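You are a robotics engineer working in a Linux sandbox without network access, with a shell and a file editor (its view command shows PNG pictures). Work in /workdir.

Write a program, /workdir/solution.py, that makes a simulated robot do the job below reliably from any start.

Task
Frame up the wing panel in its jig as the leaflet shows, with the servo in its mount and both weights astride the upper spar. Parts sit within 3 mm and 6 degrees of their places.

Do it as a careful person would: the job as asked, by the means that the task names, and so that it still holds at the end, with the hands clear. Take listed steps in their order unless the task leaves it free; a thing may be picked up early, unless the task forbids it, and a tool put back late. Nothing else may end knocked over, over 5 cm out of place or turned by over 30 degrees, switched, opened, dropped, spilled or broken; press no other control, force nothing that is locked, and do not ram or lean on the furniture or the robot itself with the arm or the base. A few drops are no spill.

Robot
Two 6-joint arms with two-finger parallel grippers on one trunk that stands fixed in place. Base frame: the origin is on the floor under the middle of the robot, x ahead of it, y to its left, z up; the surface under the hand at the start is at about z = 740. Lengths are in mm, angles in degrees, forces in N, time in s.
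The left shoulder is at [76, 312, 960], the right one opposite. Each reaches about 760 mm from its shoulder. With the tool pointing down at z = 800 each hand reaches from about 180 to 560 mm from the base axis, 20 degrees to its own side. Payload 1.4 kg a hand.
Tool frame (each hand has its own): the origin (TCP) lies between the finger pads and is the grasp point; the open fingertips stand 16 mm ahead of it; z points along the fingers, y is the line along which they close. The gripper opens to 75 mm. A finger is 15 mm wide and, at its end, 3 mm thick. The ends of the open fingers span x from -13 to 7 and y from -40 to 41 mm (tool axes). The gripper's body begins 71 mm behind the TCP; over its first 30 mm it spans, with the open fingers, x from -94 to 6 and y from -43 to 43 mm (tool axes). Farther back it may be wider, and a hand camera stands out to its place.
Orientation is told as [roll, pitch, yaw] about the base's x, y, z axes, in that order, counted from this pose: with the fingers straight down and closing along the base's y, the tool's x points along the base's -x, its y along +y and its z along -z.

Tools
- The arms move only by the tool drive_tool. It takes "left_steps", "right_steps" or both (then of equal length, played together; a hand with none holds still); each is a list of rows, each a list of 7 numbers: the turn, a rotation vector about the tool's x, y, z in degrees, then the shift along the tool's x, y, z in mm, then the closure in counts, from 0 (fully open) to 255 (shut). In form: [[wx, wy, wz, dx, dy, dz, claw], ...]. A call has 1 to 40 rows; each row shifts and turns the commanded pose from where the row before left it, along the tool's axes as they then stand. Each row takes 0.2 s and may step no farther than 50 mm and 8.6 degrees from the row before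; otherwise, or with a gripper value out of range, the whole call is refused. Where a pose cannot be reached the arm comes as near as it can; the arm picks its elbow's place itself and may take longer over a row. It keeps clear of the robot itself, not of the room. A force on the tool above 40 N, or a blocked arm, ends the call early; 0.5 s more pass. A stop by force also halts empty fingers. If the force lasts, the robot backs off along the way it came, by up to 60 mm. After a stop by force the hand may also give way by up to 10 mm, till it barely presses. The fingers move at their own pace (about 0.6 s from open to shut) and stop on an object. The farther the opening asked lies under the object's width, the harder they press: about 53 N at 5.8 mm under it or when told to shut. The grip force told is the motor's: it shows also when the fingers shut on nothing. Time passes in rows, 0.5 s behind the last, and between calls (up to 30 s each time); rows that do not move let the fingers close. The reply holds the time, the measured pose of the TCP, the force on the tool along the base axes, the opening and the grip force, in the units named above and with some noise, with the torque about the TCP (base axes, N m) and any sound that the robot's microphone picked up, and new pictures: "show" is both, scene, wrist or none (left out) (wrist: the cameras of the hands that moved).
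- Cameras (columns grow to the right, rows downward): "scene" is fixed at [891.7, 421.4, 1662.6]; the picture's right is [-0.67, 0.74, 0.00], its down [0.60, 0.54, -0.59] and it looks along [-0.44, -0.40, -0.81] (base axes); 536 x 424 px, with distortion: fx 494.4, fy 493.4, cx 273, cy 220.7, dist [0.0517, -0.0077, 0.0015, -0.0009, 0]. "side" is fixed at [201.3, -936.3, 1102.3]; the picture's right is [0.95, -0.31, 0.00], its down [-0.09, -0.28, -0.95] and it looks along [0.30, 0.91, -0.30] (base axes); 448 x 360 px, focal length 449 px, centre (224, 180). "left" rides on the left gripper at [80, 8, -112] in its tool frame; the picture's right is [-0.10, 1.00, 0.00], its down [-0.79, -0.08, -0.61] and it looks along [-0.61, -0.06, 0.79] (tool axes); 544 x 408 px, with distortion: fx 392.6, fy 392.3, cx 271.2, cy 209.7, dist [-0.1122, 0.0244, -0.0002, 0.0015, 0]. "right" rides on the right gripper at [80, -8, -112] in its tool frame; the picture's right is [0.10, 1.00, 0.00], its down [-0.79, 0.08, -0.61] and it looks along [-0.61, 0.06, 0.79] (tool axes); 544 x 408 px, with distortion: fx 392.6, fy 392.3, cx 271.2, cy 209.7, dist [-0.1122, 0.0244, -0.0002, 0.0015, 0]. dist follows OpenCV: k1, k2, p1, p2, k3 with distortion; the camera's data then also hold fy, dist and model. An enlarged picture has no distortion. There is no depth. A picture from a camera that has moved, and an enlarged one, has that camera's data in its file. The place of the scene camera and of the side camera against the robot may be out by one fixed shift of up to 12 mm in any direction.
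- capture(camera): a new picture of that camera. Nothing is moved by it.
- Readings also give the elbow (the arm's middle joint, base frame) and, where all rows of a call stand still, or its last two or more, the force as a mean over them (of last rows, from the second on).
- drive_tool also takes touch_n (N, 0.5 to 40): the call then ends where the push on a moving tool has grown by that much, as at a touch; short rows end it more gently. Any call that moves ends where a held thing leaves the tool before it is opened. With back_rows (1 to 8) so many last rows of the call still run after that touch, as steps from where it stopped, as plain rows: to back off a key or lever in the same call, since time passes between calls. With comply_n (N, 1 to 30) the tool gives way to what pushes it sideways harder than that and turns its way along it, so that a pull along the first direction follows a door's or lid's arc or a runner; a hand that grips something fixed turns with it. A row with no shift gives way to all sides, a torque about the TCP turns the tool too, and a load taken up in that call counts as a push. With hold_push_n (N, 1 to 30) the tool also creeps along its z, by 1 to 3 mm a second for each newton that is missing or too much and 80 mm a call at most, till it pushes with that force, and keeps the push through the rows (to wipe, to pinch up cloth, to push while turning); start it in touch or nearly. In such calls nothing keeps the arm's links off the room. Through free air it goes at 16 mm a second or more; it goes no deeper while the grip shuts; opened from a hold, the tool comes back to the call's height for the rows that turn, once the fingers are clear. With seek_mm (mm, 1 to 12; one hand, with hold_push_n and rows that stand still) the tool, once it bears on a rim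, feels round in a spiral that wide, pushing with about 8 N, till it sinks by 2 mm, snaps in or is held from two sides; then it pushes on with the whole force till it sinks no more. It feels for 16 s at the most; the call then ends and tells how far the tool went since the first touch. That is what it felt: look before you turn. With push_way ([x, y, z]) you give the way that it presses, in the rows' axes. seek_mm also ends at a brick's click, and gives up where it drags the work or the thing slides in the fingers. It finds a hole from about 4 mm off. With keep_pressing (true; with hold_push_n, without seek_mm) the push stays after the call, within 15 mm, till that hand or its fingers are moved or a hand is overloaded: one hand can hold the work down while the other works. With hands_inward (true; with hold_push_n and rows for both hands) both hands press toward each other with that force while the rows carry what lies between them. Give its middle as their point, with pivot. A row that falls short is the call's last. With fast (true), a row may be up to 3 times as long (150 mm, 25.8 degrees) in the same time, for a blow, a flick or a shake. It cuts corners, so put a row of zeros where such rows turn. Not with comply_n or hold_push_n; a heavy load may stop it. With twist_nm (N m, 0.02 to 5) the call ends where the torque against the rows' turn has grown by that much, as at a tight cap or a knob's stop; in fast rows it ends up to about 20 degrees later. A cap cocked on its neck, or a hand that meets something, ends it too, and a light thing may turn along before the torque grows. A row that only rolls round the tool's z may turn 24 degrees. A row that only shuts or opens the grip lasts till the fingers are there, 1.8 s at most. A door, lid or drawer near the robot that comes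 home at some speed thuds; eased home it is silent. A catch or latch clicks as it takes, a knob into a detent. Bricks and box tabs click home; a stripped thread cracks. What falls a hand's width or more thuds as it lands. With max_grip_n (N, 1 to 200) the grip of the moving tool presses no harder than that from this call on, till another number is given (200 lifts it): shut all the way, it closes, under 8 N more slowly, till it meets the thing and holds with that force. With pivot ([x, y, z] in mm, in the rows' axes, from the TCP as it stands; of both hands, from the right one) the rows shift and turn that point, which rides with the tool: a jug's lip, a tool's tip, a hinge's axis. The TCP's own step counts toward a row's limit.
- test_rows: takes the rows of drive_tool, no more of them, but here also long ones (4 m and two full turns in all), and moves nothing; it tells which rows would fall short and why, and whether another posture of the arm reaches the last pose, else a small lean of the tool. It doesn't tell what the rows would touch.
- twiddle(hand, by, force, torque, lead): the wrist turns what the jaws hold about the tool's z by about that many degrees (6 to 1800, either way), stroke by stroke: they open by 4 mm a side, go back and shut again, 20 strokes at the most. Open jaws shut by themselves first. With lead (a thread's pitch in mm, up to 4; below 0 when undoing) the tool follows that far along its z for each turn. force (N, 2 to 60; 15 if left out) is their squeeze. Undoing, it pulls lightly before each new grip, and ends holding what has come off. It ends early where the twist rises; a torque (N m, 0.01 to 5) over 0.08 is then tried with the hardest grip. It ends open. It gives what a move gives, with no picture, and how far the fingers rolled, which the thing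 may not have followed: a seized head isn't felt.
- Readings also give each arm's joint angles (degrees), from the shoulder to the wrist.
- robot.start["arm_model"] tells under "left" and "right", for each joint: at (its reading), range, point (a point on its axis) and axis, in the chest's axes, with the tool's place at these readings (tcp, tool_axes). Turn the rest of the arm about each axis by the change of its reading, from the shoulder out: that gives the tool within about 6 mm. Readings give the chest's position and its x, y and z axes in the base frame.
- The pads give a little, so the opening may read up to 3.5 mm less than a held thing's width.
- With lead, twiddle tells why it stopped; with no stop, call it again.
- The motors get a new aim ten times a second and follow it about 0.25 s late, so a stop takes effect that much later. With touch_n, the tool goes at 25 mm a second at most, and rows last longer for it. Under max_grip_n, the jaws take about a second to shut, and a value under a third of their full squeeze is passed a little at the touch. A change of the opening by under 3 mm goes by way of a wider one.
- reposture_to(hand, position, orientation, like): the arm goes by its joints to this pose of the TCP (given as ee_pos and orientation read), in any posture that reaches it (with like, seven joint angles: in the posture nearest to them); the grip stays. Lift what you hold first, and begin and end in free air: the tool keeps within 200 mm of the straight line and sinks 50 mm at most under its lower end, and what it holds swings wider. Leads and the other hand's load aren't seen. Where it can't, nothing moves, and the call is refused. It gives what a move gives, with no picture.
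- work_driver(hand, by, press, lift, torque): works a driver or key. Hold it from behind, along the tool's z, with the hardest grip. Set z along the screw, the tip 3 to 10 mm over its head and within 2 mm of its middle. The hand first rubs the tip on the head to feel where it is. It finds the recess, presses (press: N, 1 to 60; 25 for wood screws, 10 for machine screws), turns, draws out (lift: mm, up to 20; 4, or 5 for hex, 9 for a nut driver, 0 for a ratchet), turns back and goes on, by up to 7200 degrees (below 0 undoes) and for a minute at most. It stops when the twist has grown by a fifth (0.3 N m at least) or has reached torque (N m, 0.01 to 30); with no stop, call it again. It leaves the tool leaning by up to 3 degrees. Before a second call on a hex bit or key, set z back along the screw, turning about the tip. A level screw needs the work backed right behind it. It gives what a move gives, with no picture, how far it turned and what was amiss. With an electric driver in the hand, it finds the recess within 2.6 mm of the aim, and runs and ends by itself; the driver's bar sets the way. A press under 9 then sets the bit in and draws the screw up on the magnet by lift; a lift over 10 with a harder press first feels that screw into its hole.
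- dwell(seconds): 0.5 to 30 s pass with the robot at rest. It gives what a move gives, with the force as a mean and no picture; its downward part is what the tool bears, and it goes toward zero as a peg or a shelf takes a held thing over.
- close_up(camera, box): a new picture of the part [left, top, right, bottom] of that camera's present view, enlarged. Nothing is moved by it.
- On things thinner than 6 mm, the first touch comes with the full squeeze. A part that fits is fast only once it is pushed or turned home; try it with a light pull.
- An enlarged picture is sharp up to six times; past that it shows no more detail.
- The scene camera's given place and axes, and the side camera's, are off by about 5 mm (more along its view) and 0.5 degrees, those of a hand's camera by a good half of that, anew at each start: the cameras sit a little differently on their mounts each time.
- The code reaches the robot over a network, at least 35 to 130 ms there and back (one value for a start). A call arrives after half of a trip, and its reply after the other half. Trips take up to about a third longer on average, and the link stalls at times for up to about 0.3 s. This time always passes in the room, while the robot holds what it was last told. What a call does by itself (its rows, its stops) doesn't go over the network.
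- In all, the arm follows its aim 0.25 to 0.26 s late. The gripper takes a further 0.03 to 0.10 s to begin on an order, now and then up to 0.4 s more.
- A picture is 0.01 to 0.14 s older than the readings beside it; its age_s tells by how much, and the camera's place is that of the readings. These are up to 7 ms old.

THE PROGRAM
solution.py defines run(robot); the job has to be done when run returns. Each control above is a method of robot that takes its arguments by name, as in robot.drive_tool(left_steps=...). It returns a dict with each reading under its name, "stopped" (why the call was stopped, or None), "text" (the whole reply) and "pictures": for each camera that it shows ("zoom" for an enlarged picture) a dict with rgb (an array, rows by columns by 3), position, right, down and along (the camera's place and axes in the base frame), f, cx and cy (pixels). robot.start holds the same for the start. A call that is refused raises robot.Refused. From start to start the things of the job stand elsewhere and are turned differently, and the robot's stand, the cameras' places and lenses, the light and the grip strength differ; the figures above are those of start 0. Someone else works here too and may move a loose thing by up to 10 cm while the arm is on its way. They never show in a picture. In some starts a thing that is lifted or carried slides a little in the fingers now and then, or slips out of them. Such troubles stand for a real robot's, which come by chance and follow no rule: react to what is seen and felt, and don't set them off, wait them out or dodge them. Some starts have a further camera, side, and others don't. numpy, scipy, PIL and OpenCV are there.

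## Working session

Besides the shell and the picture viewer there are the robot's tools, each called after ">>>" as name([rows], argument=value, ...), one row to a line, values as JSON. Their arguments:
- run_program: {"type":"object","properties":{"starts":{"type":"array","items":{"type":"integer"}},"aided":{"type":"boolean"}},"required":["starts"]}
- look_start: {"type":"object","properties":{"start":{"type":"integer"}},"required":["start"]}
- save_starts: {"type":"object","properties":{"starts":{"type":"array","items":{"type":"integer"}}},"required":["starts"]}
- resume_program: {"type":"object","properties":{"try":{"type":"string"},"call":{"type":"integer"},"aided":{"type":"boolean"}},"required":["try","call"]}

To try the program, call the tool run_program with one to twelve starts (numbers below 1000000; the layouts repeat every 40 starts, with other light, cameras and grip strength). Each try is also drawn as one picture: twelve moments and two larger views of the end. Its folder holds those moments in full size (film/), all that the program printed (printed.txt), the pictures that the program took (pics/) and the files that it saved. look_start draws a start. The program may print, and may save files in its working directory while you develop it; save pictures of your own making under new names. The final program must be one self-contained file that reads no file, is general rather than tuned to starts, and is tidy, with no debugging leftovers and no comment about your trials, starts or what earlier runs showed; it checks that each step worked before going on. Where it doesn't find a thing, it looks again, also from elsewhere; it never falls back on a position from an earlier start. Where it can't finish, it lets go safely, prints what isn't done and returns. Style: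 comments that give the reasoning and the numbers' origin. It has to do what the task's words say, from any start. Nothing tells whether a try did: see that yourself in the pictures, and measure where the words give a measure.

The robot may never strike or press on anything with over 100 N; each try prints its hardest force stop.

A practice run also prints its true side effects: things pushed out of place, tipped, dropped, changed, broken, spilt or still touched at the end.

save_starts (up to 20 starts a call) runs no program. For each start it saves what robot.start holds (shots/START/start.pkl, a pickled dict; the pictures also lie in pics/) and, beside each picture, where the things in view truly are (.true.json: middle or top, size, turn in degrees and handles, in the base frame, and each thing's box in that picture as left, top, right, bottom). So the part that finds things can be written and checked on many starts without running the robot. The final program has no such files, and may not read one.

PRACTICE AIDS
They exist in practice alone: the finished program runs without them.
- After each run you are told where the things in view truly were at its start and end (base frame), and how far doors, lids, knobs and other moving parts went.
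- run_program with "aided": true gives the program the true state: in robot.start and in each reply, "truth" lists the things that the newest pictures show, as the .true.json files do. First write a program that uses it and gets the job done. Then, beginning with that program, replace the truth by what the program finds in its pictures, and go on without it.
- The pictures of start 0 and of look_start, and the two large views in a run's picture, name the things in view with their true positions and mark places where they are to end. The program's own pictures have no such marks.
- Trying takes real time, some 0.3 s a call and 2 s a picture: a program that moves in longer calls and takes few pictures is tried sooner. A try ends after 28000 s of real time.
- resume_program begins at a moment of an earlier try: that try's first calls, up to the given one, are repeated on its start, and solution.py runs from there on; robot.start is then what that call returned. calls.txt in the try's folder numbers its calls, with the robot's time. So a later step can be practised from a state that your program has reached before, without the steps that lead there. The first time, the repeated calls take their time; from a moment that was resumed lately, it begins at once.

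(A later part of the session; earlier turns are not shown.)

```bash
cd /workdir; cat src/35_kinds* src/60_cell*
```

```text
# ======================================================================================
# The kinds of parts: how each may be gripped, and how it may lie.
# ======================================================================================

class Grasp:
    """The tool's pose in a part's frame, the width between the pads, and how second-rate it is."""

    def __init__(self, tool, width, cost):
        self.tool, self.width, self.cost = tool, width, cost

    def fits(self, opening):
        """The pads give, so the opening may read up to 3.5 mm too little."""
        return max(self.width - 4, 2) < opening < self.width + 2


def pinches(point, axis, width, cost, leans=range(-45, 46, 15), beyond=0.):
    """Grasps that close on a point along one of the part's axes, with the fingertips so far beyond it."""
    across = at(*point) @ dict(x=at(yaw=90), y=at(), z=at(roll=90))[axis]
    return [Grasp(across @ at(yaw=flip) @ at(pitch=lean) @ pose(TOOL_DOWN) @ at(z=beyond) @ inv(FINGERTIP),
                  width, cost + (min(abs(lean), 45) / 30) ** 2 * .6) for flip in (0, 180) for lean in leans]


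class Kind:
    """hue: the name of its colour test.  reversible: it fits either way round.  kg: what the arm has to bear."""

    def __init__(self, name, solid, hue, grasps, reversible=False, kg=0., rounding=0., gloss=0.):
        self.name, self.solid, self.hue, self.reversible, self.kg = name, solid, hue, reversible, kg
        self.grasps, solid.rounding, solid.gloss = sorted(grasps, key=lambda grasp: grasp.cost), rounding, gloss
        low, high = solid.corners.min(0), solid.corners.max(0)
        self.size, self.middle = high - low, (high + low) / 2
        self.corners = box(*zip(low, high), 'unknown').corners
        self.outline, self.surface = box(*zip(low, high), 'unknown').edge_points(20), solid.edge_points(self.size.max() / 150 + 1)
        self.guided = self.corners[:4]     # the points that meet the guides

    def differ(self, A, B, mm, degrees):
        """Whether two poses of such a part are further apart than this."""
        return (np.linalg.norm(apply(A, self.middle) - apply(B, self.middle)) > mm
                or min(gap(A @ at(yaw=yaw), B)[1] for yaw in {0, 180 * self.reversible}) > degrees)


class Rib(Kind):
    LYING = spread([2.5, .2, .5], [1.5, .5, .2])     # its play in a pair of clips
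    SEATED = spread([2, .1, .3], [.5, .3, .15])      # and over the lower spar
    ASKEW = spread([6, 3, 2], [3, 2, 3])             # how far off it may be if it has not gone in
    GUESSED, GUESSES = spread(5, 4), 10              # how far off a guess from its outline is, and how many to try
    WEIGHTS = 1., .7                                 # how much a miss in x and y matters as it goes in
    SWING = 1.5                                      # degrees that move its far end across its guide
    RESTS = at(), at(roll=90), at(roll=-90)
    SKEW = .2                                        # degrees by which it may lie askew between the pads

    def __init__(self, paint):
        # Held ahead of its middle, the nose is in the camera's view.  Beside a fence the grip must be shallow.
        grasps = [grasp for x, far in ((-28, 0), (-12, .3)) for z in (14, 17, 20, 23)
                  for grasp in pinches((x, 0, z), 'y', 4, far + ((z - 14) / 7) ** 2, range(-45, 16, 15))]
        super().__init__(paint + ' rib', rib_solid(paint), 'wood', grasps)
        self.guided = np.array([(-43., 0, 0), (55, 0, 0)])


class Strip(Kind):
    LYING = spread([.1, .5, .5], [1.5, 1.5, .3])
    SEATED = spread([.05, .5, .15], [.5, .6, .2])
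    ASKEW = spread([1.2, 6, 1], 3)
    GUESSED, GUESSES = spread([.5, 2, 1.5], [3, 8, 1]), 6
    WEIGHTS = 1., .8
    SWING = .7
    RESTS = at(),
    SKEW = .5

    def __init__(self, name, outline, paint, shoulder, reversible=False):
        """shoulder: the height under which the pads must get on both sides, or the strip is squeezed out."""
        width, grasps = np.ptp(np.array(outline)[:, 0]), []
        for y, low, lean in product((-95, -57, -19, 19, 57, 95), (-4.5, -2, .1, 1.2, 3), range(-45, 46, 15)):
            z = low + 6.5 * abs(np.sin(lean * DEG))      # low is the height of the fingers' lower corner
            bite = shoulder - (low + z) / 2
            if bite > 1:                   # the fingers go down between two ribs
                grasps += pinches((0, y, z), 'x', width, (y / 65) ** 2 + 5 / bite ** 2 + .15 * (z + 2), [lean])
        super().__init__(name, prism(outline, 1, -HALF_SPAN, HALF_SPAN, paint), 'dark' if paint == 'black' else 'wood',
                         grasps, reversible)


class Block(Kind):
    LYING = spread(1.5, 1.)
    SEATED = spread([.7, .7, 2], [.7, 1.2, .3])
    ASKEW = spread(6, 3.5)
    GUESSED, GUESSES = spread(6, 1.5), 10
    WEIGHTS = 1., 1.
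    SWING = 3.
    RESTS = at(), at(pitch=90), at(pitch=-90), at(roll=90), at(roll=-90), at(roll=180)
    SKEW = 1.


def block_pinches(width, axis, points, beyonds):
    """Grasps from all round at (point, cost) pairs and (depth, cost) pairs; those in between serve in tight spots."""
    return [grasp for (point, cost), (beyond, more), odd in product(points, beyonds, (0, 1))
            for grasp in pinches(point, axis, width, cost + more + odd, range(5 * odd - 180, 180, 10), beyond)]


BALSA_RIB, BROWN_RIB, ORANGE_RIB = Rib('balsa'), Rib('brown'), Rib('orange')
SPRUCE_SPAR = Strip('spruce spar', [(-4, 0), (4, 0), (4, 8), (-4, 8)], 'spruce', 8, reversible=True)
CARBON_SPAR = Strip('carbon spar', [(-3, 0), (3, 0), (3, 6), (-3, 6)], 'black', 6, reversible=True)
LEADING_EDGE = Strip('leading edge', [(-4, 0), (6, 0), (6, 12.6), (0, 10.2), (-4, 7.2), (-6, 3.5)], 'balsa', 3.5)
TRAILING_EDGE = Strip('trailing edge', [(-13, 0), (13, 0), (13, 1.8), (-13, 7.8)], 'balsa', 1.8)
# Grasps off the middle, and those from top to bottom, serve for a part that leans on the mat's edge or has fallen over.
MOUNT = Block('mount', mount_solid(), 'red', reversible=True, gloss=.45, grasps=(
    block_pinches(32, 'x', [((0, 0, 7), 0), ((0, -10, 7), 1.5), ((0, 10, 7), 1.5)], [(4, 0), (1, .7)])
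    + block_pinches(42, 'y', [((0, 0, 9.5), 1), ((-9, 0, 9.5), 2.5), ((9, 0, 9.5), 2.5)], [(4, 0)])))
# In its mount the servo can only be held above its tabs.
SERVO = Block('servo', servo_solid(), 'dark', rounding=.3, gloss=.45, grasps=(
    [grasp for beyond, cost in ((9, 0), (3, .5), (1.5, 1.5)) for grasp in pinches((0, 0, 20), 'x', 12, cost, beyond=beyond)]
    + block_pinches(12, 'x', [((0, 0, 12), .5)], [(3, 0)])
    + block_pinches(32, 'y', [((0, 0, 16), 1), ((-4, 0, 16), 2), ((4, 0, 16), 2)], [(3.5, 0), (1.5, 3)])
    + block_pinches(26.8, 'z', [((0, -2, 13.4), 3)], [(2, 0)])))
WEIGHT = Block('weight', weight_solid(), 'brass', reversible=True, kg=.19, rounding=.25, gloss=.45, grasps=(
    block_pinches(36, 'x', [((0, 0, 15), 0)], [(3, 0), (-3, 1.5)])
    + block_pinches(26, 'y', [((0, 0, 18), .3), ((-8, 0, 18), 2), ((8, 0, 18), 2)], [(4, 0)])
    + block_pinches(26, 'z', [((-11, 0, 13), 3), ((11, 0, 13), 3)], [(3, 0), (-3, 1.5)])))
KIT = {BALSA_RIB: 5, BROWN_RIB: 2, ORANGE_RIB: 2, SPRUCE_SPAR: 2, CARBON_SPAR: 2, LEADING_EDGE: 1, TRAILING_EDGE: 1,
       MOUNT: 1, SERVO: 1, WEIGHT: 2}


# ======================================================================================
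# The work cell: what lies where, and looking at it with the hands' cameras.
# ======================================================================================

class Thing:
    """A part.  Its pose T is in the jig's frame, in the tool's while a hand holds it, and None while it is lost."""

    def __init__(self, kind, T=None):
        self.kind, self.T = kind, T
        self.holder, self.placed, self.last_seen, self.hints, self.sought = None, False, None, [], False

    def where(self):
        return self.T if self.holder is None else self.holder.tool() @ self.T

    def middle(self):
        return apply(self.where(), self.kind.middle)

    def square(self):
        """The pads square a held part up and centre it; it can only slide and turn between them."""
        nominal = self.holder.move.grasp.tool @ FINGERTIP
        slid = to_twist(inv(nominal) @ inv(self.T) @ FINGERTIP) * (0, 1, 0, 1, 0, 1)
        self.T = FINGERTIP @ inv(nominal @ from_twist(slid))

    def lose(self, *hints):
        """Forgets the pose; hints are poses in which the part may well be found."""
        self.last_seen, self.hints = self.middle(), list(hints)
        if self.holder is not None:
            self.holder.load = None
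        self.T, self.holder, self.placed, self.sought = None, None, False, False


class Shot:
    """A hand camera's picture, with the camera's pose in the jig's frame and that pose's covariance."""

    def __init__(self, arm, zoom=1., toward=(0., 0.)):
        height, width = arm.lens['rgb'].shape[:2]
        half = np.array([width, height]) / 2 / zoom
        middle = np.clip(np.array(toward) * arm.lens['f'] + (arm.lens['cx'], arm.lens['cy']),
                         half, (width, height) - half)
        frame = np.r_[middle - half, middle + half].round().astype(int).tolist()
        self.arm, self.view = arm, View(arm.robot.close_up(camera=arm.side, box=frame)['pictures']['zoom'])
        arm.q = arm.chain.solve(self.view.told @ inv(arm.mount), arm.q)[0]
        self.refresh()

    def refresh(self):
        calibration = self.arm.calibration
        self.T, self.H = calibration.camera(self.arm.side, self.arm.chain, self.arm.mount, self.arm.q)
        self.cov = self.H @ calibration.cov @ self.H.T

    def pixels(self, points):
        return self.view.project(apply(inv(self.T), points))

    def ground(self, pixels, z):
        """Where the rays through pixels meet the level z."""
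        rays = self.view.rays(pixels) @ self.T[:3, :3].T
        return self.T[:3, 3] + rays * (z - self.T[2, 3]) / np.minimum(rays[..., 2:], -.05)


class Relief:
    """The height of solids round a point, as drawn from far above at two pixels a millimetre."""

    def __init__(self, things, middle):
        far = 1e5
        view = View(dict(rgb=np.zeros((720, 720, 3)), f=2 * far, cx=360, cy=360, position=(*middle[:2], far),
                         right=(1, 0, 0), down=(0, -1, 0), along=(0, 0, -1)))
        nearness = Drawing(view, [(solid, inv(view.told) @ T) for solid, T in things], -UP).nearness
        self.middle = np.array(middle[:2])
        self.grown = {0: np.maximum(far - 1 / np.maximum(nearness, .5 / far), TABLE_Z).astype(np.float32)}

    def under(self, points, margin=0.):
        """The greatest height within the margin round each point; with a negative margin, the least."""
        if margin not in self.grown:
            size = int(4 * abs(margin)) + 1
            self.grown[margin] = (cv2.dilate if margin > 0 else cv2.erode)(self.grown[0], np.ones((size, size)))
        cells = np.clip((points[..., :2] - self.middle) * (2, -2) + 360.5, 0, 719).astype(int)
        return self.grown[margin][cells[..., 1], cells[..., 0]]

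    def clearance(self, points, margin=0.):
        return (points[..., 2] - self.under(points, margin)).min(-1)

    def settled(self, kind, T):
        """A part's pose after it has been rocked, by 3 mm at its ends at most, to where it lies lowest."""
        def dropped(P):
            return shifted(P, -UP * self.clearance(apply(P, kind.surface), -1))

        middle, corners = apply(T, kind.middle), apply(T, kind.corners)
        axes = np.array([long_axis(corners), np.cross(UP, long_axis(corners))])
        per_mm = axes / np.maximum(np.ptp(corners @ axes[::-1].T, axis=0) / 2, 18)[:, None]
        for step in 1.2, .9, .5, .25, .15:
            T = min((swung(T, middle, way @ per_mm * step) for way in product((0, -1, 1), repeat=2)),
                    key=lambda P: apply(dropped(P), kind.middle)[2])
        return dropped(T)

    def slides(self, points, ray):
        """The shifts along a downward ray that lay points on the relief, shortest first.

        There are two where it is unsure whether the points meet a step or pass it.
        """
        shifts = np.arange(-80, 80, .25)[:, None] * ray / np.linalg.norm(ray)
        on, past = (np.argmax(np.r_[self.clearance(points + shifts[:-1, None], margin) <= 0, True]) for margin in (-1, -6))
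        return sorted(shifts[[on, past] if past > on + 24 else [on]], key=np.linalg.norm)


def floored(information, degrees, mm):
    """Information that claims no more than this accuracy."""
    return np.linalg.solve(np.eye(6) + information @ spread(degrees, mm), information)


def likelier(plain, other):
    """Of two sightings the plainer one, unless the other explains clearly more."""
    return other if other.merit() > plain.merit() + 8 + .05 * plain.count else plain


class Cell:
    def __init__(self, robot):
        self.calibration = Calibration()
        self.arms = self.left, self.right = [Arm(robot, side, self.calibration) for side in ('left', 'right')]
        self.things = []

    def other(self, arm):
        return self.left if arm is self.right else self.right

    def take_turn(self, arm):
        """The arms work one at a time, and the idle one looks on."""
        if not self.other(arm).parked:
            self.other(arm).park()
            self.look(self.other(arm), 1.8, (0, 0, 0))      # its close-ups need a good first guess
        return arm

    def lying(self, without=None):
        return [(t.kind.solid, t.T) for t in self.things if t.T is not None and not t.holder and t is not without]

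    def relief(self, middle, without=None):
        return Relief([(JIG, np.eye(4)), (MAT, np.eye(4))] + self.lying(without), middle)

    def depth(self, thing, T):
        """How far a part at some pose lies under the tops of other things."""
        return -self.relief(apply(T, thing.kind.middle), thing).clearance(apply(T, thing.kind.surface), -2)

    def backdrop(self, shot, without=None, camera=None):
        """All that is known to be about, but for one thing or the jig, as the camera sees it."""
        into = inv(shot.T if camera is None else camera)
        bench = [(MAT, np.eye(4)), (CHEST, inv(self.calibration.jig))] + [(JIG, np.eye(4))] * (without is not JIG)
        things = [(solid, into @ T) for solid, T in bench + self.lying(without)]
        for arm in self.arms:
            tool = inv(shot.T) @ arm.tool()
            things += [(fingers_solid(arm.opening), tool), (WRIST, tool)]
            if arm.load is not None and arm.load is not without:
                things.append((arm.load.kind.solid, tool @ arm.load.T))
        return Drawing(shot.view, things, into[:3, 2])

    def learn_from_jig(self, shot):
        """Corrects the calibration by what the picture shows of the jig; False if it shows too little."""
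        seen, view = inv(shot.T), shot.view
        cov = carried(shot.T, shot.cov) + spread(.03, .15)
        best = Sighting(seen, cov)
        if np.trace(shot.cov[3:, 3:]) < 12 ** 2:
            best = track(self.backdrop(shot, JIG), JIG, seen, 2 * cov)
        if not best.good(.6, 60):          # too far out for the edges: begin with the blue clips
            red, blue, light = view.hues()
            spots = np.array([patch.mean(0) for patch in blobs((blue - red > .55) & (light > 25), 6)])
            if len(spots) >= 6:
                for T in match_spots(view, spots, CLIPS, seen, 1.5 * cov + carried(shot.T, spread(1, 2))):
                    other = track(self.backdrop(shot, JIG, inv(T)), JIG, T, spread(.7, 1.5))
                    best = max(best, other, key=Sighting.merit) if best.count else other
        if not best.good(.6, 60):
            return False
        information = floored(best.information, .03, .1)
        back = adjoint(inv(best.T))
        self.calibration.update(shot.H, to_twist(seen @ inv(best.T)), back.T @ information @ back)
        shot.refresh()
        return True

    def learn_from_fingers(self, arm):
        """Finds the open fingers in the hand's own camera, which tells how that camera sits on the hand."""
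        shot, seen = Shot(arm, 2., (0, .08)), inv(arm.camera_mount())
        backdrop = Drawing(shot.view, [(WRIST, seen)], shot.T[2, :3])
        best = track(backdrop, fingers_solid(arm.opening, 'black'), seen, spread(.5, 2.5))
        if best.good(.6, 80):
            H, back = np.zeros_like(shot.H), adjoint(inv(best.T))
            H[:, self.calibration.first[arm.side] + Calibration.MOUNT] = np.eye(6)
            self.calibration.update(H, to_twist(seen @ inv(best.T)), back.T @ floored(best.information, 1, .2) @ back)
        return best.good(.6, 80)

    def look(self, arm, zoom=1., toward=None):
        """A picture, enlarged toward a point of the jig's frame if one is given."""
        if toward is not None:
            toward = apply(inv(arm.tool() @ arm.camera_mount()), toward)
        shot = Shot(arm, zoom, (0., 0.) if toward is None else toward[:2] / toward[2])
        shot.sees_jig = self.learn_from_jig(shot)
        if not shot.sees_jig and zoom > 1 and self.look(arm).sees_jig:      # the whole view may show it
            shot.sees_jig = True
            shot.refresh()
        if not shot.sees_jig:              # away from the postures it has learnt, the calibration is 2 to 4 mm out
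            shot.cov = shot.cov + spread(.5, 1.5)
        return shot

    def vantage(self, point, distance, yaws, lean=-10):
        """An arm, and a pose from which its camera has the point above the fingers; earlier yaws are preferred."""
        options = [(abs(pitch - lean) / 20 + rank / 2 + arm.parked, arm, yaw, pitch) for arm in self.arms
                   for rank, yaw in enumerate(yaws) for pitch in range(-40, 41, 10)]
        for _, arm, yaw, pitch in sorted(options, key=lambda option: option[0]):
            spot = apply(arm.mount, distance * np.array([0, -.26, .965]))
            T = at(*point, yaw=yaw) @ at(pitch=pitch) @ pose(TOOL_DOWN) @ at(*-spot)
            eye, target = apply(self.calibration.jig, [(T @ arm.mount)[:3, 3], point])
            past_chest = np.interp(CHEST_TOP, (target[2], eye[2]), (target[0], eye[0])) > CHEST_FRONT + 25
            if past_chest and arm.headroom(T) > -10 and arm.ease(T) > 4:
                return arm, T
        raise Unreachable(f'no hand can look at {np.round(point)}')

    def look_at(self, point, distance, zoom=1., yaws=(0, 30, -30, 60, -60, 90, -90), lean=-10):
        arm, T = self.vantage(point, distance, yaws, lean)
        self.take_turn(arm).travel(T, 0)
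        return self.look(arm, zoom, point)

    def look_over(self, thing, again=False):
        """A close look at a lying part, from a side that shows its length; again: from another side."""
        if isinstance(thing.kind, Strip):
            across = (heading(thing.T) + 90) % 180 - 90
            return self.look_at(thing.middle(), 275, 1, across + np.array([0, 15, -15, 180]), -25 if again else -10)
        side = 1 if (thing.middle()[1] > 0) != again else -1
        return self.look_at(thing.middle(), 230, 1.4, side * np.array([35, 20, -35, 50, -20]))

    def sight(self, shot, backdrop, kind, T, cov):
        """Tracks a part expected at T in the jig's frame, allowing for the camera's own uncertainty."""
        seen = inv(shot.T) @ T
        sighting = track(backdrop, kind.solid, seen, cov + carried(inv(seen), shot.cov))
        sighting.T = shot.T @ sighting.T
        return sighting

    def rests(self, shot, thing, T):
        """A picture tells a small part's distance poorly, so it is slid along the line of sight until it rests."""
        middle = apply(T, thing.kind.middle)
        slides = self.relief(middle, thing).slides(apply(T, thing.kind.surface), middle - shot.T[:3, 3])
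        return [shifted(T, slide) for slide in slides]

    def settle(self, shot, thing, T):
        """The nearest pose in which a part that seems to be at T is at rest.  Ribs stand only in their clips."""
        T = self.rests(shot, thing, T)[0]
        return T if isinstance(thing.kind, Rib) else self.relief(apply(T, thing.kind.middle), thing).settled(thing.kind, T)

    def locate(self, shot, thing, share=.5):
        """Updates a lying part's pose; False if it isn't seen about where it was."""
        kind, backdrop = thing.kind, self.backdrop(shot, thing)
        if isinstance(kind, Block):        # it may have been pushed about, but it cannot hover
            resting = self.relief(thing.middle(), thing).settled(kind, thing.T)
            pushed = carried(inv(resting) @ at(*thing.middle()), spread([4, 4, 6], [3.5, 3.5, 1]))
            sighting = likelier(*(self.sight(shot, backdrop, kind, resting, cov) for cov in (kind.LYING, pushed)))
        else:
            # A rib seen edge-on tells little of its height, so it is taken to stand as it did if that fits.
            sighting = self.sight(shot, backdrop, kind, thing.T, kind.LYING)
            if not sighting.good(share):
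                sighting = likelier(sighting, self.sight(shot, backdrop, kind, thing.T, kind.ASKEW))
        if sighting.good(share):
            thing.T = sighting.T
            if isinstance(kind, Block) and shot.sees_jig:
                rested = self.rests(shot, thing, thing.T)[0]
                thing.T = rested if gap(rested, thing.T)[0] < 5 else thing.T
        return sighting.good(share)

    def locate_at(self, shot, thing, place):
        """Likewise for a part that should be in a place, but may have stayed on its guides."""
        kind, backdrop = thing.kind, self.backdrop(shot, thing)
        sighting = likelier(self.sight(shot, backdrop, kind, place.T, kind.SEATED),
                            self.sight(shot, backdrop, kind, thing.T, kind.ASKEW))
        if sighting.good(.6, 40):
            thing.T = self.settle(shot, thing, sighting.T) if isinstance(kind, Block) and not place.guided else sighting.T
        return sighting.good(.6, 40)

    def look_on(self, arm, thing):
        """The idle hand's picture of a part, enlarged as far as leaves a margin round it."""
        onlooker = self.other(arm)
        eye, middle = (onlooker.tool() @ onlooker.camera_mount())[:3, 3], thing.middle()
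        sideways = np.cross(UP, middle - eye) / np.linalg.norm((middle - eye)[:2])
        width = np.ptp(apply(thing.where(), thing.kind.corners) @ sideways)
        return self.look(onlooker, np.clip(1.38 * np.linalg.norm(middle - eye) / max(width + 110, 190), 1.5, 5), middle)

    def sight_load(self, shot, thing, covs, told):
        """Fits the held part; covs and told (what to keep of the correction) are twists about the fingertips."""
        T, tips = thing.where(), thing.holder.tool() @ FINGERTIP
        backdrop = self.backdrop(shot, thing)
        sighting, *wider = [track(backdrop, thing.kind.solid, inv(shot.T) @ T, carried(inv(T) @ tips, cov)) for cov in covs]
        for other in wider:                # it cannot have slid into something solid
            if likelier(sighting, other) is other and self.depth(thing, shot.T @ other.T) < 2.5:
                sighting = other
        if sighting.good(.5, 15):
            slip = to_twist(inv(tips) @ shot.T @ sighting.T @ inv(T) @ tips) * told
            thing.T = FINGERTIP @ from_twist(slip) @ inv(FINGERTIP) @ thing.T
        return sighting.good(.5, 15)

    def watch_load(self, arm, from_side=True):
        """Updates the pose of the hand and of the part in it.

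        The hand's own camera looks along the pads, so it tells how the part lies across them.
        How the part has slid between them shows only from the side.
        """
        thing, across = arm.load, np.array([1, 0, 1, 0, 1, 0])
        thing.square()
        skew = spread([thing.kind.SKEW, 2, thing.kind.SKEW], [1.5, .5, 1.5])
        seen = self.sight_load(self.look(arm), thing, [skew], across)
        if from_side:
            slides = [spread([.1, degrees, .1], [mm, .15, mm]) for degrees, mm in ((1.5, 1.2), (8, 5))]
            seen |= self.sight_load(self.look_on(arm, thing), thing, slides, 1 - across)
            if not seen:
                raise Trouble(f'the {thing.kind.name} is not seen in the fingers')

    def find_jig(self):
        """Both hands look at the jig from a few sides, which gives its place and the errors of their joints."""
        calibration = self.calibration
        self.left.park()
        for x, y in (340, -110), (380, -20), (300, -200), (420, -150), (280, 30):
            self.right.travel(inv(calibration.jig) @ at(x, y, 960) @ pose(TOOL_DOWN), 36)
            if self.look(self.right).sees_jig:
                break
        else:
            raise Trouble('the jig was not found')
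        for arm, looks in ((self.right, ((-60, -30, 80, 0), (-30, -50, 80, 70), (-90, -90, 130, -20))),
                           (self.left, ((-100, 150, 120, -15), (-70, 150, 90, -70), (-90, 120, 80, 10)))):
            seen, knows_fingers = 0, False
            for x, y, z, yaw in looks:
                if seen < 2 or not knows_fingers:
                    self.take_turn(arm).travel(at(x, y, z, 0, -15, yaw) @ pose(TOOL_DOWN), 36)
                    knows_fingers = knows_fingers or self.learn_from_fingers(arm)
                    seen += self.look(arm).sees_jig
            if not seen or not knows_fingers:
                raise Trouble(f'the {arm.side} camera could not be matched to the jig and the fingers')
```

```bash
cd /workdir; cat src/65_finding*
```

```text
# ======================================================================================
# Finding parts: first in the racks, else by colour anywhere on the bench.
# ======================================================================================

# Points to look at.  The bench's near edge has its own, since the robot's chest may hide it from the others.
NEAR_SPOTS = ([(-165, y) for y in (110, 330, -110, -330)] + [(-20, 500)]
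              + [(-220, y) for y in (0, 150, -150, 300, -300, 450)])
FAR_SPOTS = [(-30, y) for y in (-530, -690, -310, 0, 310)] + [(110, y) for y in (-520, -200, 200, 480)]
# Measured warmth of a rib's top edge, which tells balsa from plywood, and of the whole, which tells brown from orange.
RIB_WARMTHS = {BALSA_RIB: (.1, .38), BROWN_RIB: (.62, .6), ORANGE_RIB: (.7, .88)}
RING = np.array([(np.cos(a), np.sin(a), 0) for a in np.arange(12) * 30 * DEG])


def hue_masks(view):
    """Which pixels pass each colour test; the limits lie midway between the paints' measured hues."""
    red, blue, light = view.hues()
    around = cv2.medianBlur(np.clip(light, 0, 255).astype(np.uint8), 2 * int(view.f / 9) + 1)
    glaring = (view.smooth.max(2) > .933 * view.white) & (light > 1.03 * around)
    masks = dict(red=(red > .5) & (blue > -.3), brass=(blue < np.where(glaring, -.04, -.6)) & (red < .45),
                 wood=red - blue > np.where(glaring, .02, .2))
    shadowed = grown(masks['red'] | masks['brass'], 4)
    masks['dark'] = (light < .55 * np.maximum(around, np.median(light))) & (abs(red) < .2) & (abs(blue) < .25) & ~shadowed
    return masks


def bare(backdrop, hue):
    """The pixels in which nothing known could have this hue."""
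    grounds = ('unknown', 'mat') + ('plate', 'blue', 'robot') * (hue != 'dark') + ('balsa', 'spruce') * (hue in ('dark', 'red'))
    return ~grown(~np.isin(backdrop.paint, [PAINT[paint] for paint in grounds]), 2)


def footprint(points):
    """The convex outline of points on a level, anticlockwise."""
    return cv2.convexHull(points[:, :2].astype(np.float32))[:, 0].astype(float)


def encloses(outline, points):
    outward = (np.roll(outline, -1, 0) - outline)[:, ::-1] * (1, -1)
    return (points[:, :2] @ outward.T <= (outline * outward).sum(1)).all(1)


class Patch:
    """Pixels of one hue, as points on the level just over the mat, with their area in mm2."""

    def __init__(self, hue, points, area):
        self.hue, self.points, self.area = hue, points, area
        self.middle, self.axis = points.mean(0), long_axis(points)
        self.slope = np.degrees(np.arctan2(self.axis[1], self.axis[0]))

    def could_be(self, kind, least):
        """least: the share of the part's long, narrow side that must show.  Shadows are longer and thinner than blocks."""
        short, middling, long = np.sort(kind.size)
        length = np.ptp(self.points @ self.axis)
        return (self.hue == kind.hue and least * short * long < self.area < 5 * middling * long
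                and (not isinstance(kind, Block) or length < min(3.5 * long, self.area / least / 8)))


class Finder(Cell):
    def __init__(self, robot):
        super().__init__(robot)
        self.leads = []                    # patches that have not been looked into

    def patches(self, shot, hue, backdrop):
        """The patches of a hue that nothing known explains."""
        coloured, gaps = hue_masks(shot.view)[hue], int(shot.view.f / 150)
        new = grown(~grown(~(coloured & bare(backdrop, hue)), 1), 1)      # without specks and fringes
        joined = new = ~grown(~grown(new, gaps), gaps)
        for _ in range(int(shot.view.f / 30)):     # a part that lies on others stands out only between them
            joined = grown(joined, 1) & (coloured | new)
        found = []
        for pixels in blobs(joined, 30):
            pixels = pixels[encloses(footprint(pixels[new[tuple(pixels.T[::-1])]]), pixels)]
            points = shot.ground(pixels, MAT_Z + 7)
            area = (apply(inv(shot.T), points)[:, 2] ** 3).sum() / shot.view.f ** 2 / (shot.T[2, 3] - MAT_Z - 7)
            if 50 < area < 20000:
                x, y, _ = points.mean(0)
                if TABLE_X[0] < x < TABLE_X[1] and TABLE_Y[0] < y < TABLE_Y[1]:
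                    found.append(Patch(hue, points[::len(points) // 300 + 1], area))
        return found

    def outline_guesses(self, shot, thing, backdrop, near):
        """(score, pose) pairs in which a long part's outline would cover the patch nearest to a point."""
        kind, patches = thing.kind, [patch for patch in self.patches(shot, thing.kind.hue, backdrop) if patch.area > 150]
        if not patches:
            return []
        patch = min(patches, key=lambda patch: np.linalg.norm(patch.points - near, axis=1).min() - patch.area / 50)
        points, area, centre, axis = patch.points, patch.area, patch.middle, patch.axis
        level = np.median(self.relief(centre).under(centre + 16 * RING))
        slope = patch.slope + 90 * isinstance(kind, Strip)
        spots, scored = kind.solid.corners - kind.middle, []
        for rest, yaw in product(kind.RESTS, (slope, slope + 180)[:2 - kind.reversible]):
            R = (at(yaw=yaw) @ rest)[:3, :3]
            middle = shot.ground(shot.pixels(centre), level - (spots @ R[2]).min())
            outline = footprint(shot.ground(shot.pixels(middle + spots @ R.T), centre[2]))
            size = cv2.contourArea(outline.astype(np.float32))
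            along, reach = points @ axis, outline @ axis[:2]
            # A patch may be cut short or joined to another, so the part may lie at either end of it.
            ends = along.min() - reach.min(), along.max() - reach.max()
            for shift in (np.mean(ends), *(ends if abs(ends[0] - ends[1]) > 12 else ())):
                inside = encloses(outline, points - shift * axis).mean() * area
                scored.append((inside / (area + size - inside), pose(R, middle + shift * axis) @ at(*-kind.middle)))
        return scored

    def swept_guesses(self, shot, thing, backdrop, near):
        """(score, pose) pairs for a block near a point, on any of its faces, and leaning where there is a step."""
        kind, rings = thing.kind, self.relief(near).under(near + np.multiply.outer((18, 28, 40), RING))
        heights = rings[np.argmax(np.ptp(rings, axis=1) > 6)]
        downhill = -(heights - heights.mean()) @ RING
        axis = np.cross(UP, downhill) / max(np.linalg.norm(downhill), 1e-9)
        leans = (0, 13, 26, 39) if np.ptp(heights) > 6 else (0,)
        middle = shot.ground(shot.pixels(near), np.median(heights) + kind.size.min() / 2)
        poses = [inv(shot.T) @ pose(turn(axis * lean * DEG), middle) @ at(yaw=yaw) @ rest @ at(*-kind.middle)
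                 for rest in kind.RESTS for lean in leans for yaw in range(0, 360 // (1 + kind.reversible), 10)]
        coloured = hue_masks(shot.view)[kind.hue] & bare(backdrop, kind.hue)
        return [(score, shot.T @ T) for score, T in sweep(backdrop, kind.solid, poses, coloured)]

    def guesses(self, shot, thing, backdrop, near):
        """The best few resting poses that differ from each other."""
        kind, distinct = thing.kind, []
        scored = (self.swept_guesses if isinstance(kind, Block) else self.outline_guesses)(shot, thing, backdrop, near)
        for _, T in sorted(scored, key=lambda item: -item[0]):
            if len(distinct) < kind.GUESSES and all(kind.differ(T, other, 8, 20) for other in distinct):
                distinct.append(T)
        rested = [T for guess in distinct for T in self.rests(shot, thing, guess)]
        return rested if isinstance(kind, Block) else [self.sloped(shot, thing, T) for T in rested]

    def sloped(self, shot, thing, T):
        """A long part with one end let down as far as it will go."""
        middle, points = apply(T, thing.kind.middle), apply(T, thing.kind.surface)
        relief, across = self.relief(middle), np.cross(UP, long_axis(points))
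        T = max((swung(T, middle, across * slope * DEG) for slope in np.arange(-12, 12.1, .5)),
                key=lambda P: relief.clearance(apply(P, thing.kind.surface), -1))
        return self.rests(shot, thing, T)[0]

    @staticmethod
    def fills(shot, backdrop, kind, T):
        """Any pair of edges may fit a strip, so an unexplained colour must lie between them and end there."""
        drawing = Drawing(shot.view, [(kind.solid, inv(shot.T) @ T)], backdrop.up, backdrop)
        coloured, ground, light = hue_masks(shot.view)[kind.hue], bare(backdrop, kind.hue), shot.view.smooth.mean(2)
        inside = drawing.face >= drawing.first
        around = grown(inside, 7) & ~grown(inside, 3) & ground
        if isinstance(kind, Block):        # its shape tells enough, and gloss and shadows hide its hue
            return (inside & ground & coloured).sum() > .12 * inside.sum() and (around & coloured).sum() < .6 * around.sum()
        if ((inside & ground & coloured).sum() <= max(.3 * (inside & ground).sum(), .12 * inside.sum())
                or (around & coloured).sum() >= .3 * around.sum()):
            return False
        # A wooden floor beyond the bench has the hue of balsa, but lies in the shade.
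        expected = np.exp(drawing.looks[drawing.face[inside], 1].mean()) * np.percentile(light[around], 75)
        return np.median(light[inside]) > .45 * expected

    def candidates(self, shot, thing, backdrop, near):
        """The poses near a point in which the part fits this picture fairly."""
        kind, found = thing.kind, []
        cov = carried(at(*kind.middle), kind.GUESSED)
        for T in self.guesses(shot, thing, backdrop, near):
            sighting = self.sight(shot, backdrop, kind, T, cov)
            if sighting.good(.4):
                sighting = self.sight(shot, backdrop, kind, self.rests(shot, thing, sighting.T)[0], cov / 9)
                if self.fills(shot, backdrop, kind, sighting.T):
                    found.append(self.rests(shot, thing, sighting.T)[0])
        return found

    def identify(self, looks, thing, poses):
        """Of some poses, the one that fits some (shot, backdrop) pairs best, or None; and whether that is beyond doubt."""
        kind, rated = thing.kind, []
        for T in poses:
            sightings = [self.sight(*look, kind, T, carried(at(*kind.middle), kind.GUESSED / 9)) for look in looks]
            shot, best = max(zip(looks, sightings), key=lambda pair: pair[1].merit(2))
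            rated.append((sum(sighting.merit(2) for sighting in sightings), best, shot[0]))
        merit, best, shot = max(rated, key=lambda item: item[0], default=(0, Sighting(None, None), None))
        if not best.good(.6, 60):
            return None, False
        rival = max([other[0] for other in rated if kind.differ(best.T, other[1].T, np.inf, 45)], default=0)
        return self.settle(shot, thing, best.T), best.good(.8) and merit - rival > .25 * best.count

    def look_into(self, kind, point, slope, T, side):
        """A close look at a patch with its long axis at some heading, or at the part if its pose T is roughly known."""
        if not isinstance(kind, Strip):
            yaws = (0, 30, -30, 60, -60, 90, -90) if side == 0 else np.array([75, 100, 50, -75, -100]) * (-1) ** side
            return self.look_at(point, 220, 2.2 if isinstance(kind, Block) else 1.3, yaws, (-10, -10, -10, 25)[side])
        if side in (1, 2) and T is not None:       # which way round a strip lies shows best in its end
            end = (-1) ** side
            yaw = (heading(T) - 90 * end + 180) % 360 - 180
            return self.look_at(apply(T, (0, 150 * end, 4)), 200, 2.2, yaw + np.array([0, 20, -20, 40, -40]), -20)
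        yaws = slope % 180 - 90 + np.array([0, 180, -180, 20, -20] if side % 2 == 0 else [180, -180, 30, -30])
        return self.look_at(point, 300, 1, yaws, -10 if side < 2 else -35)

    def inspect(self, thing, lead):
        """Looks closely at a patch, and from further sides while it is unsure how the part lies."""
        point, looks, poses, T = lead.middle, [], [], None
        for side in range(4):
            try:
                shot = self.look_into(thing.kind, point, lead.slope, T, side)
            except Unreachable:
                continue
            looks.append((shot, self.backdrop(shot)))
            poses += self.candidates(shot, thing, looks[-1][1], point)
            T, sure = self.identify(looks, thing, poses)
            if T is not None:
                aimed, point = point, apply(T, thing.kind.middle)
                if sure and np.linalg.norm((point - aimed)[:2]) < 40:
                    break
            elif len(looks) > 1 and not poses:
                break
        thing.T = T
        return T is not None

    def survey(self, x, y, lean):
        """Notes the unexplained patches round a point."""
        shot = self.look_at((x, y, MAT_Z), 380, lean=lean)
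        backdrop = self.backdrop(shot)
        for hue in sorted({thing.kind.hue for thing in self.things if thing.T is None}):
            self.leads += self.patches(shot, hue, backdrop)

    def follow_leads(self, thing, least):
        """Looks into the patches that could be the part, largest first."""
        kind = thing.kind
        for lead in sorted((lead for lead in self.leads if lead.could_be(kind, least)), key=lambda lead: -lead.area):
            if lead in self.leads:
                others = [other for other in self.leads if other is not lead]
                self.leads = [other for other in others if other.hue != kind.hue or np.linalg.norm(other.middle - lead.middle) > 25]
                if self.inspect(thing, lead):
                    if lead.area > 2.3 * np.sort(kind.size)[1:].prod():      # two weights side by side
                        self.leads.append(lead)
                    return

    def follow_hint(self, thing):
        thing.T, seen = thing.hints.pop(), False
        try:
            seen = self.locate(self.look_over(thing), thing, .6)
        finally:
            thing.T = thing.T if seen else None

    def find(self, thing):
        """Searches the bench, beginning where the part was last seen, and then once more from other angles."""
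        spots = NEAR_SPOTS + FAR_SPOTS if isinstance(thing.kind, Block) else FAR_SPOTS + NEAR_SPOTS
        if thing.last_seen is not None:
            x, y, _ = thing.last_seen
            spots = ([(max(x + ahead, -220), y) for ahead in (20, -70, 110)]
                     + sorted(spots, key=lambda spot: abs(spot[1] - y)))
            self.leads = []
        tries = [(self.follow_hint, thing)] * len(thing.hints) + [(self.follow_leads, thing, .6)]
        for aside, lean in (0, 0), (-70, -30):
            for x, y in spots:
                tries += [(self.survey, x, y + aside, lean), (self.follow_leads, thing, .6)]
            tries += [(self.follow_leads, thing, .15)]
        thing.sought = True
        for action, *arguments in tries:
            if thing.T is None:
                try:
                    action(*arguments)
                except Trouble as trouble:
                    print(trouble)
        return thing.T is not None

    def warmths(self, shot, rib):
        """How warm a rib in the rack looks, along its top edge and all over; None if it is not seen there."""
        red, blue, light = shot.view.hues()
        backdrop = self.backdrop(shot, rib)
        drawing = Drawing(shot.view, [(rib.kind.solid, inv(shot.T) @ rib.T)], backdrop.up, backdrop)
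        x, own = np.r_[-72:-62:3, -49:-33:3, 40:72:4], drawing.face >= drawing.first      # x: between the notches
        pixels = shot.pixels(apply(rib.T, np.c_[x, 0 * x, rib_height(x)])).round()
        column, row = np.clip(pixels, 0, np.array(own.shape[::-1]) - 1).astype(int).T
        top = row[own[row, column]], column[own[row, column]]
        if len(top[0]) >= 10:
            warmths = np.median((red - blue)[top]), np.median((red - blue)[own])
            if warmths[0] > .2 or np.median(light[top]) > 1.2 * np.median(light[drawing.paint == PAINT['mat']]):
                return warmths

    def stock_ribs(self):
        """Shares the kit's kinds out among the ribs in their rack, as their colours fit best."""
        ribs, found = [Thing(BALSA_RIB, at(RACK_X, y, MAT_Z)) for y in RACK_SLOTS], {}
        self.things = ribs
        for yaws in (-25, 0, 25), (25, 45, 0), (-50, -70):
            unseen = [rib for rib in ribs if found.get(rib) is None]
            if unseen:
                shot = self.look_at((20, np.mean([rib.T[1, 3] for rib in unseen]), 0), 270, yaws=yaws)
                found.update({rib: self.warmths(shot, rib) for rib in unseen})
        self.things = [rib for rib in ribs if found[rib] is not None]
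        kinds = [kind for kind in RIB_WARMTHS for _ in range(KIT[kind])]
        misfits = [[np.linalg.norm(np.subtract(found[rib], RIB_WARMTHS[kind])) ** 2 for kind in kinds]
                   for rib in self.things]
        for rib, kind in zip(*linear_sum_assignment(np.reshape(misfits, (-1, len(kinds))))):
            self.things[rib].kind = kinds[kind]

    def stock_strips(self):
        """Tries each kind of strip on each lane of their rack; lanes that seem empty get a look from another angle."""
        empty = list(LANES)
        for lean in -10, -40:
            if empty:
                shot = self.look_at((-120, np.mean(empty), 0), 270, lean=lean)
                backdrop = self.backdrop(shot)
                for y in list(empty):
                    tries = [(self.sight(shot, backdrop, kind, at(LANE_X, y, LANE_Z, yaw=90), kind.LYING), kind)
                             for kind in KIT if isinstance(kind, Strip)
                             and sum(thing.kind is kind for thing in self.things) < KIT[kind]]
                    sighting, kind = max(tries, key=lambda item: item[0].share * item[0].good())
                    if sighting.good():
                        self.things.append(Thing(kind, sighting.T))
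                        empty.remove(y)

    def take_stock(self):
        self.stock_ribs()
        self.stock_strips()
        for kind, count in KIT.items():
            self.things += [Thing(kind) for _ in range(count - sum(thing.kind is kind for thing in self.things))]
```

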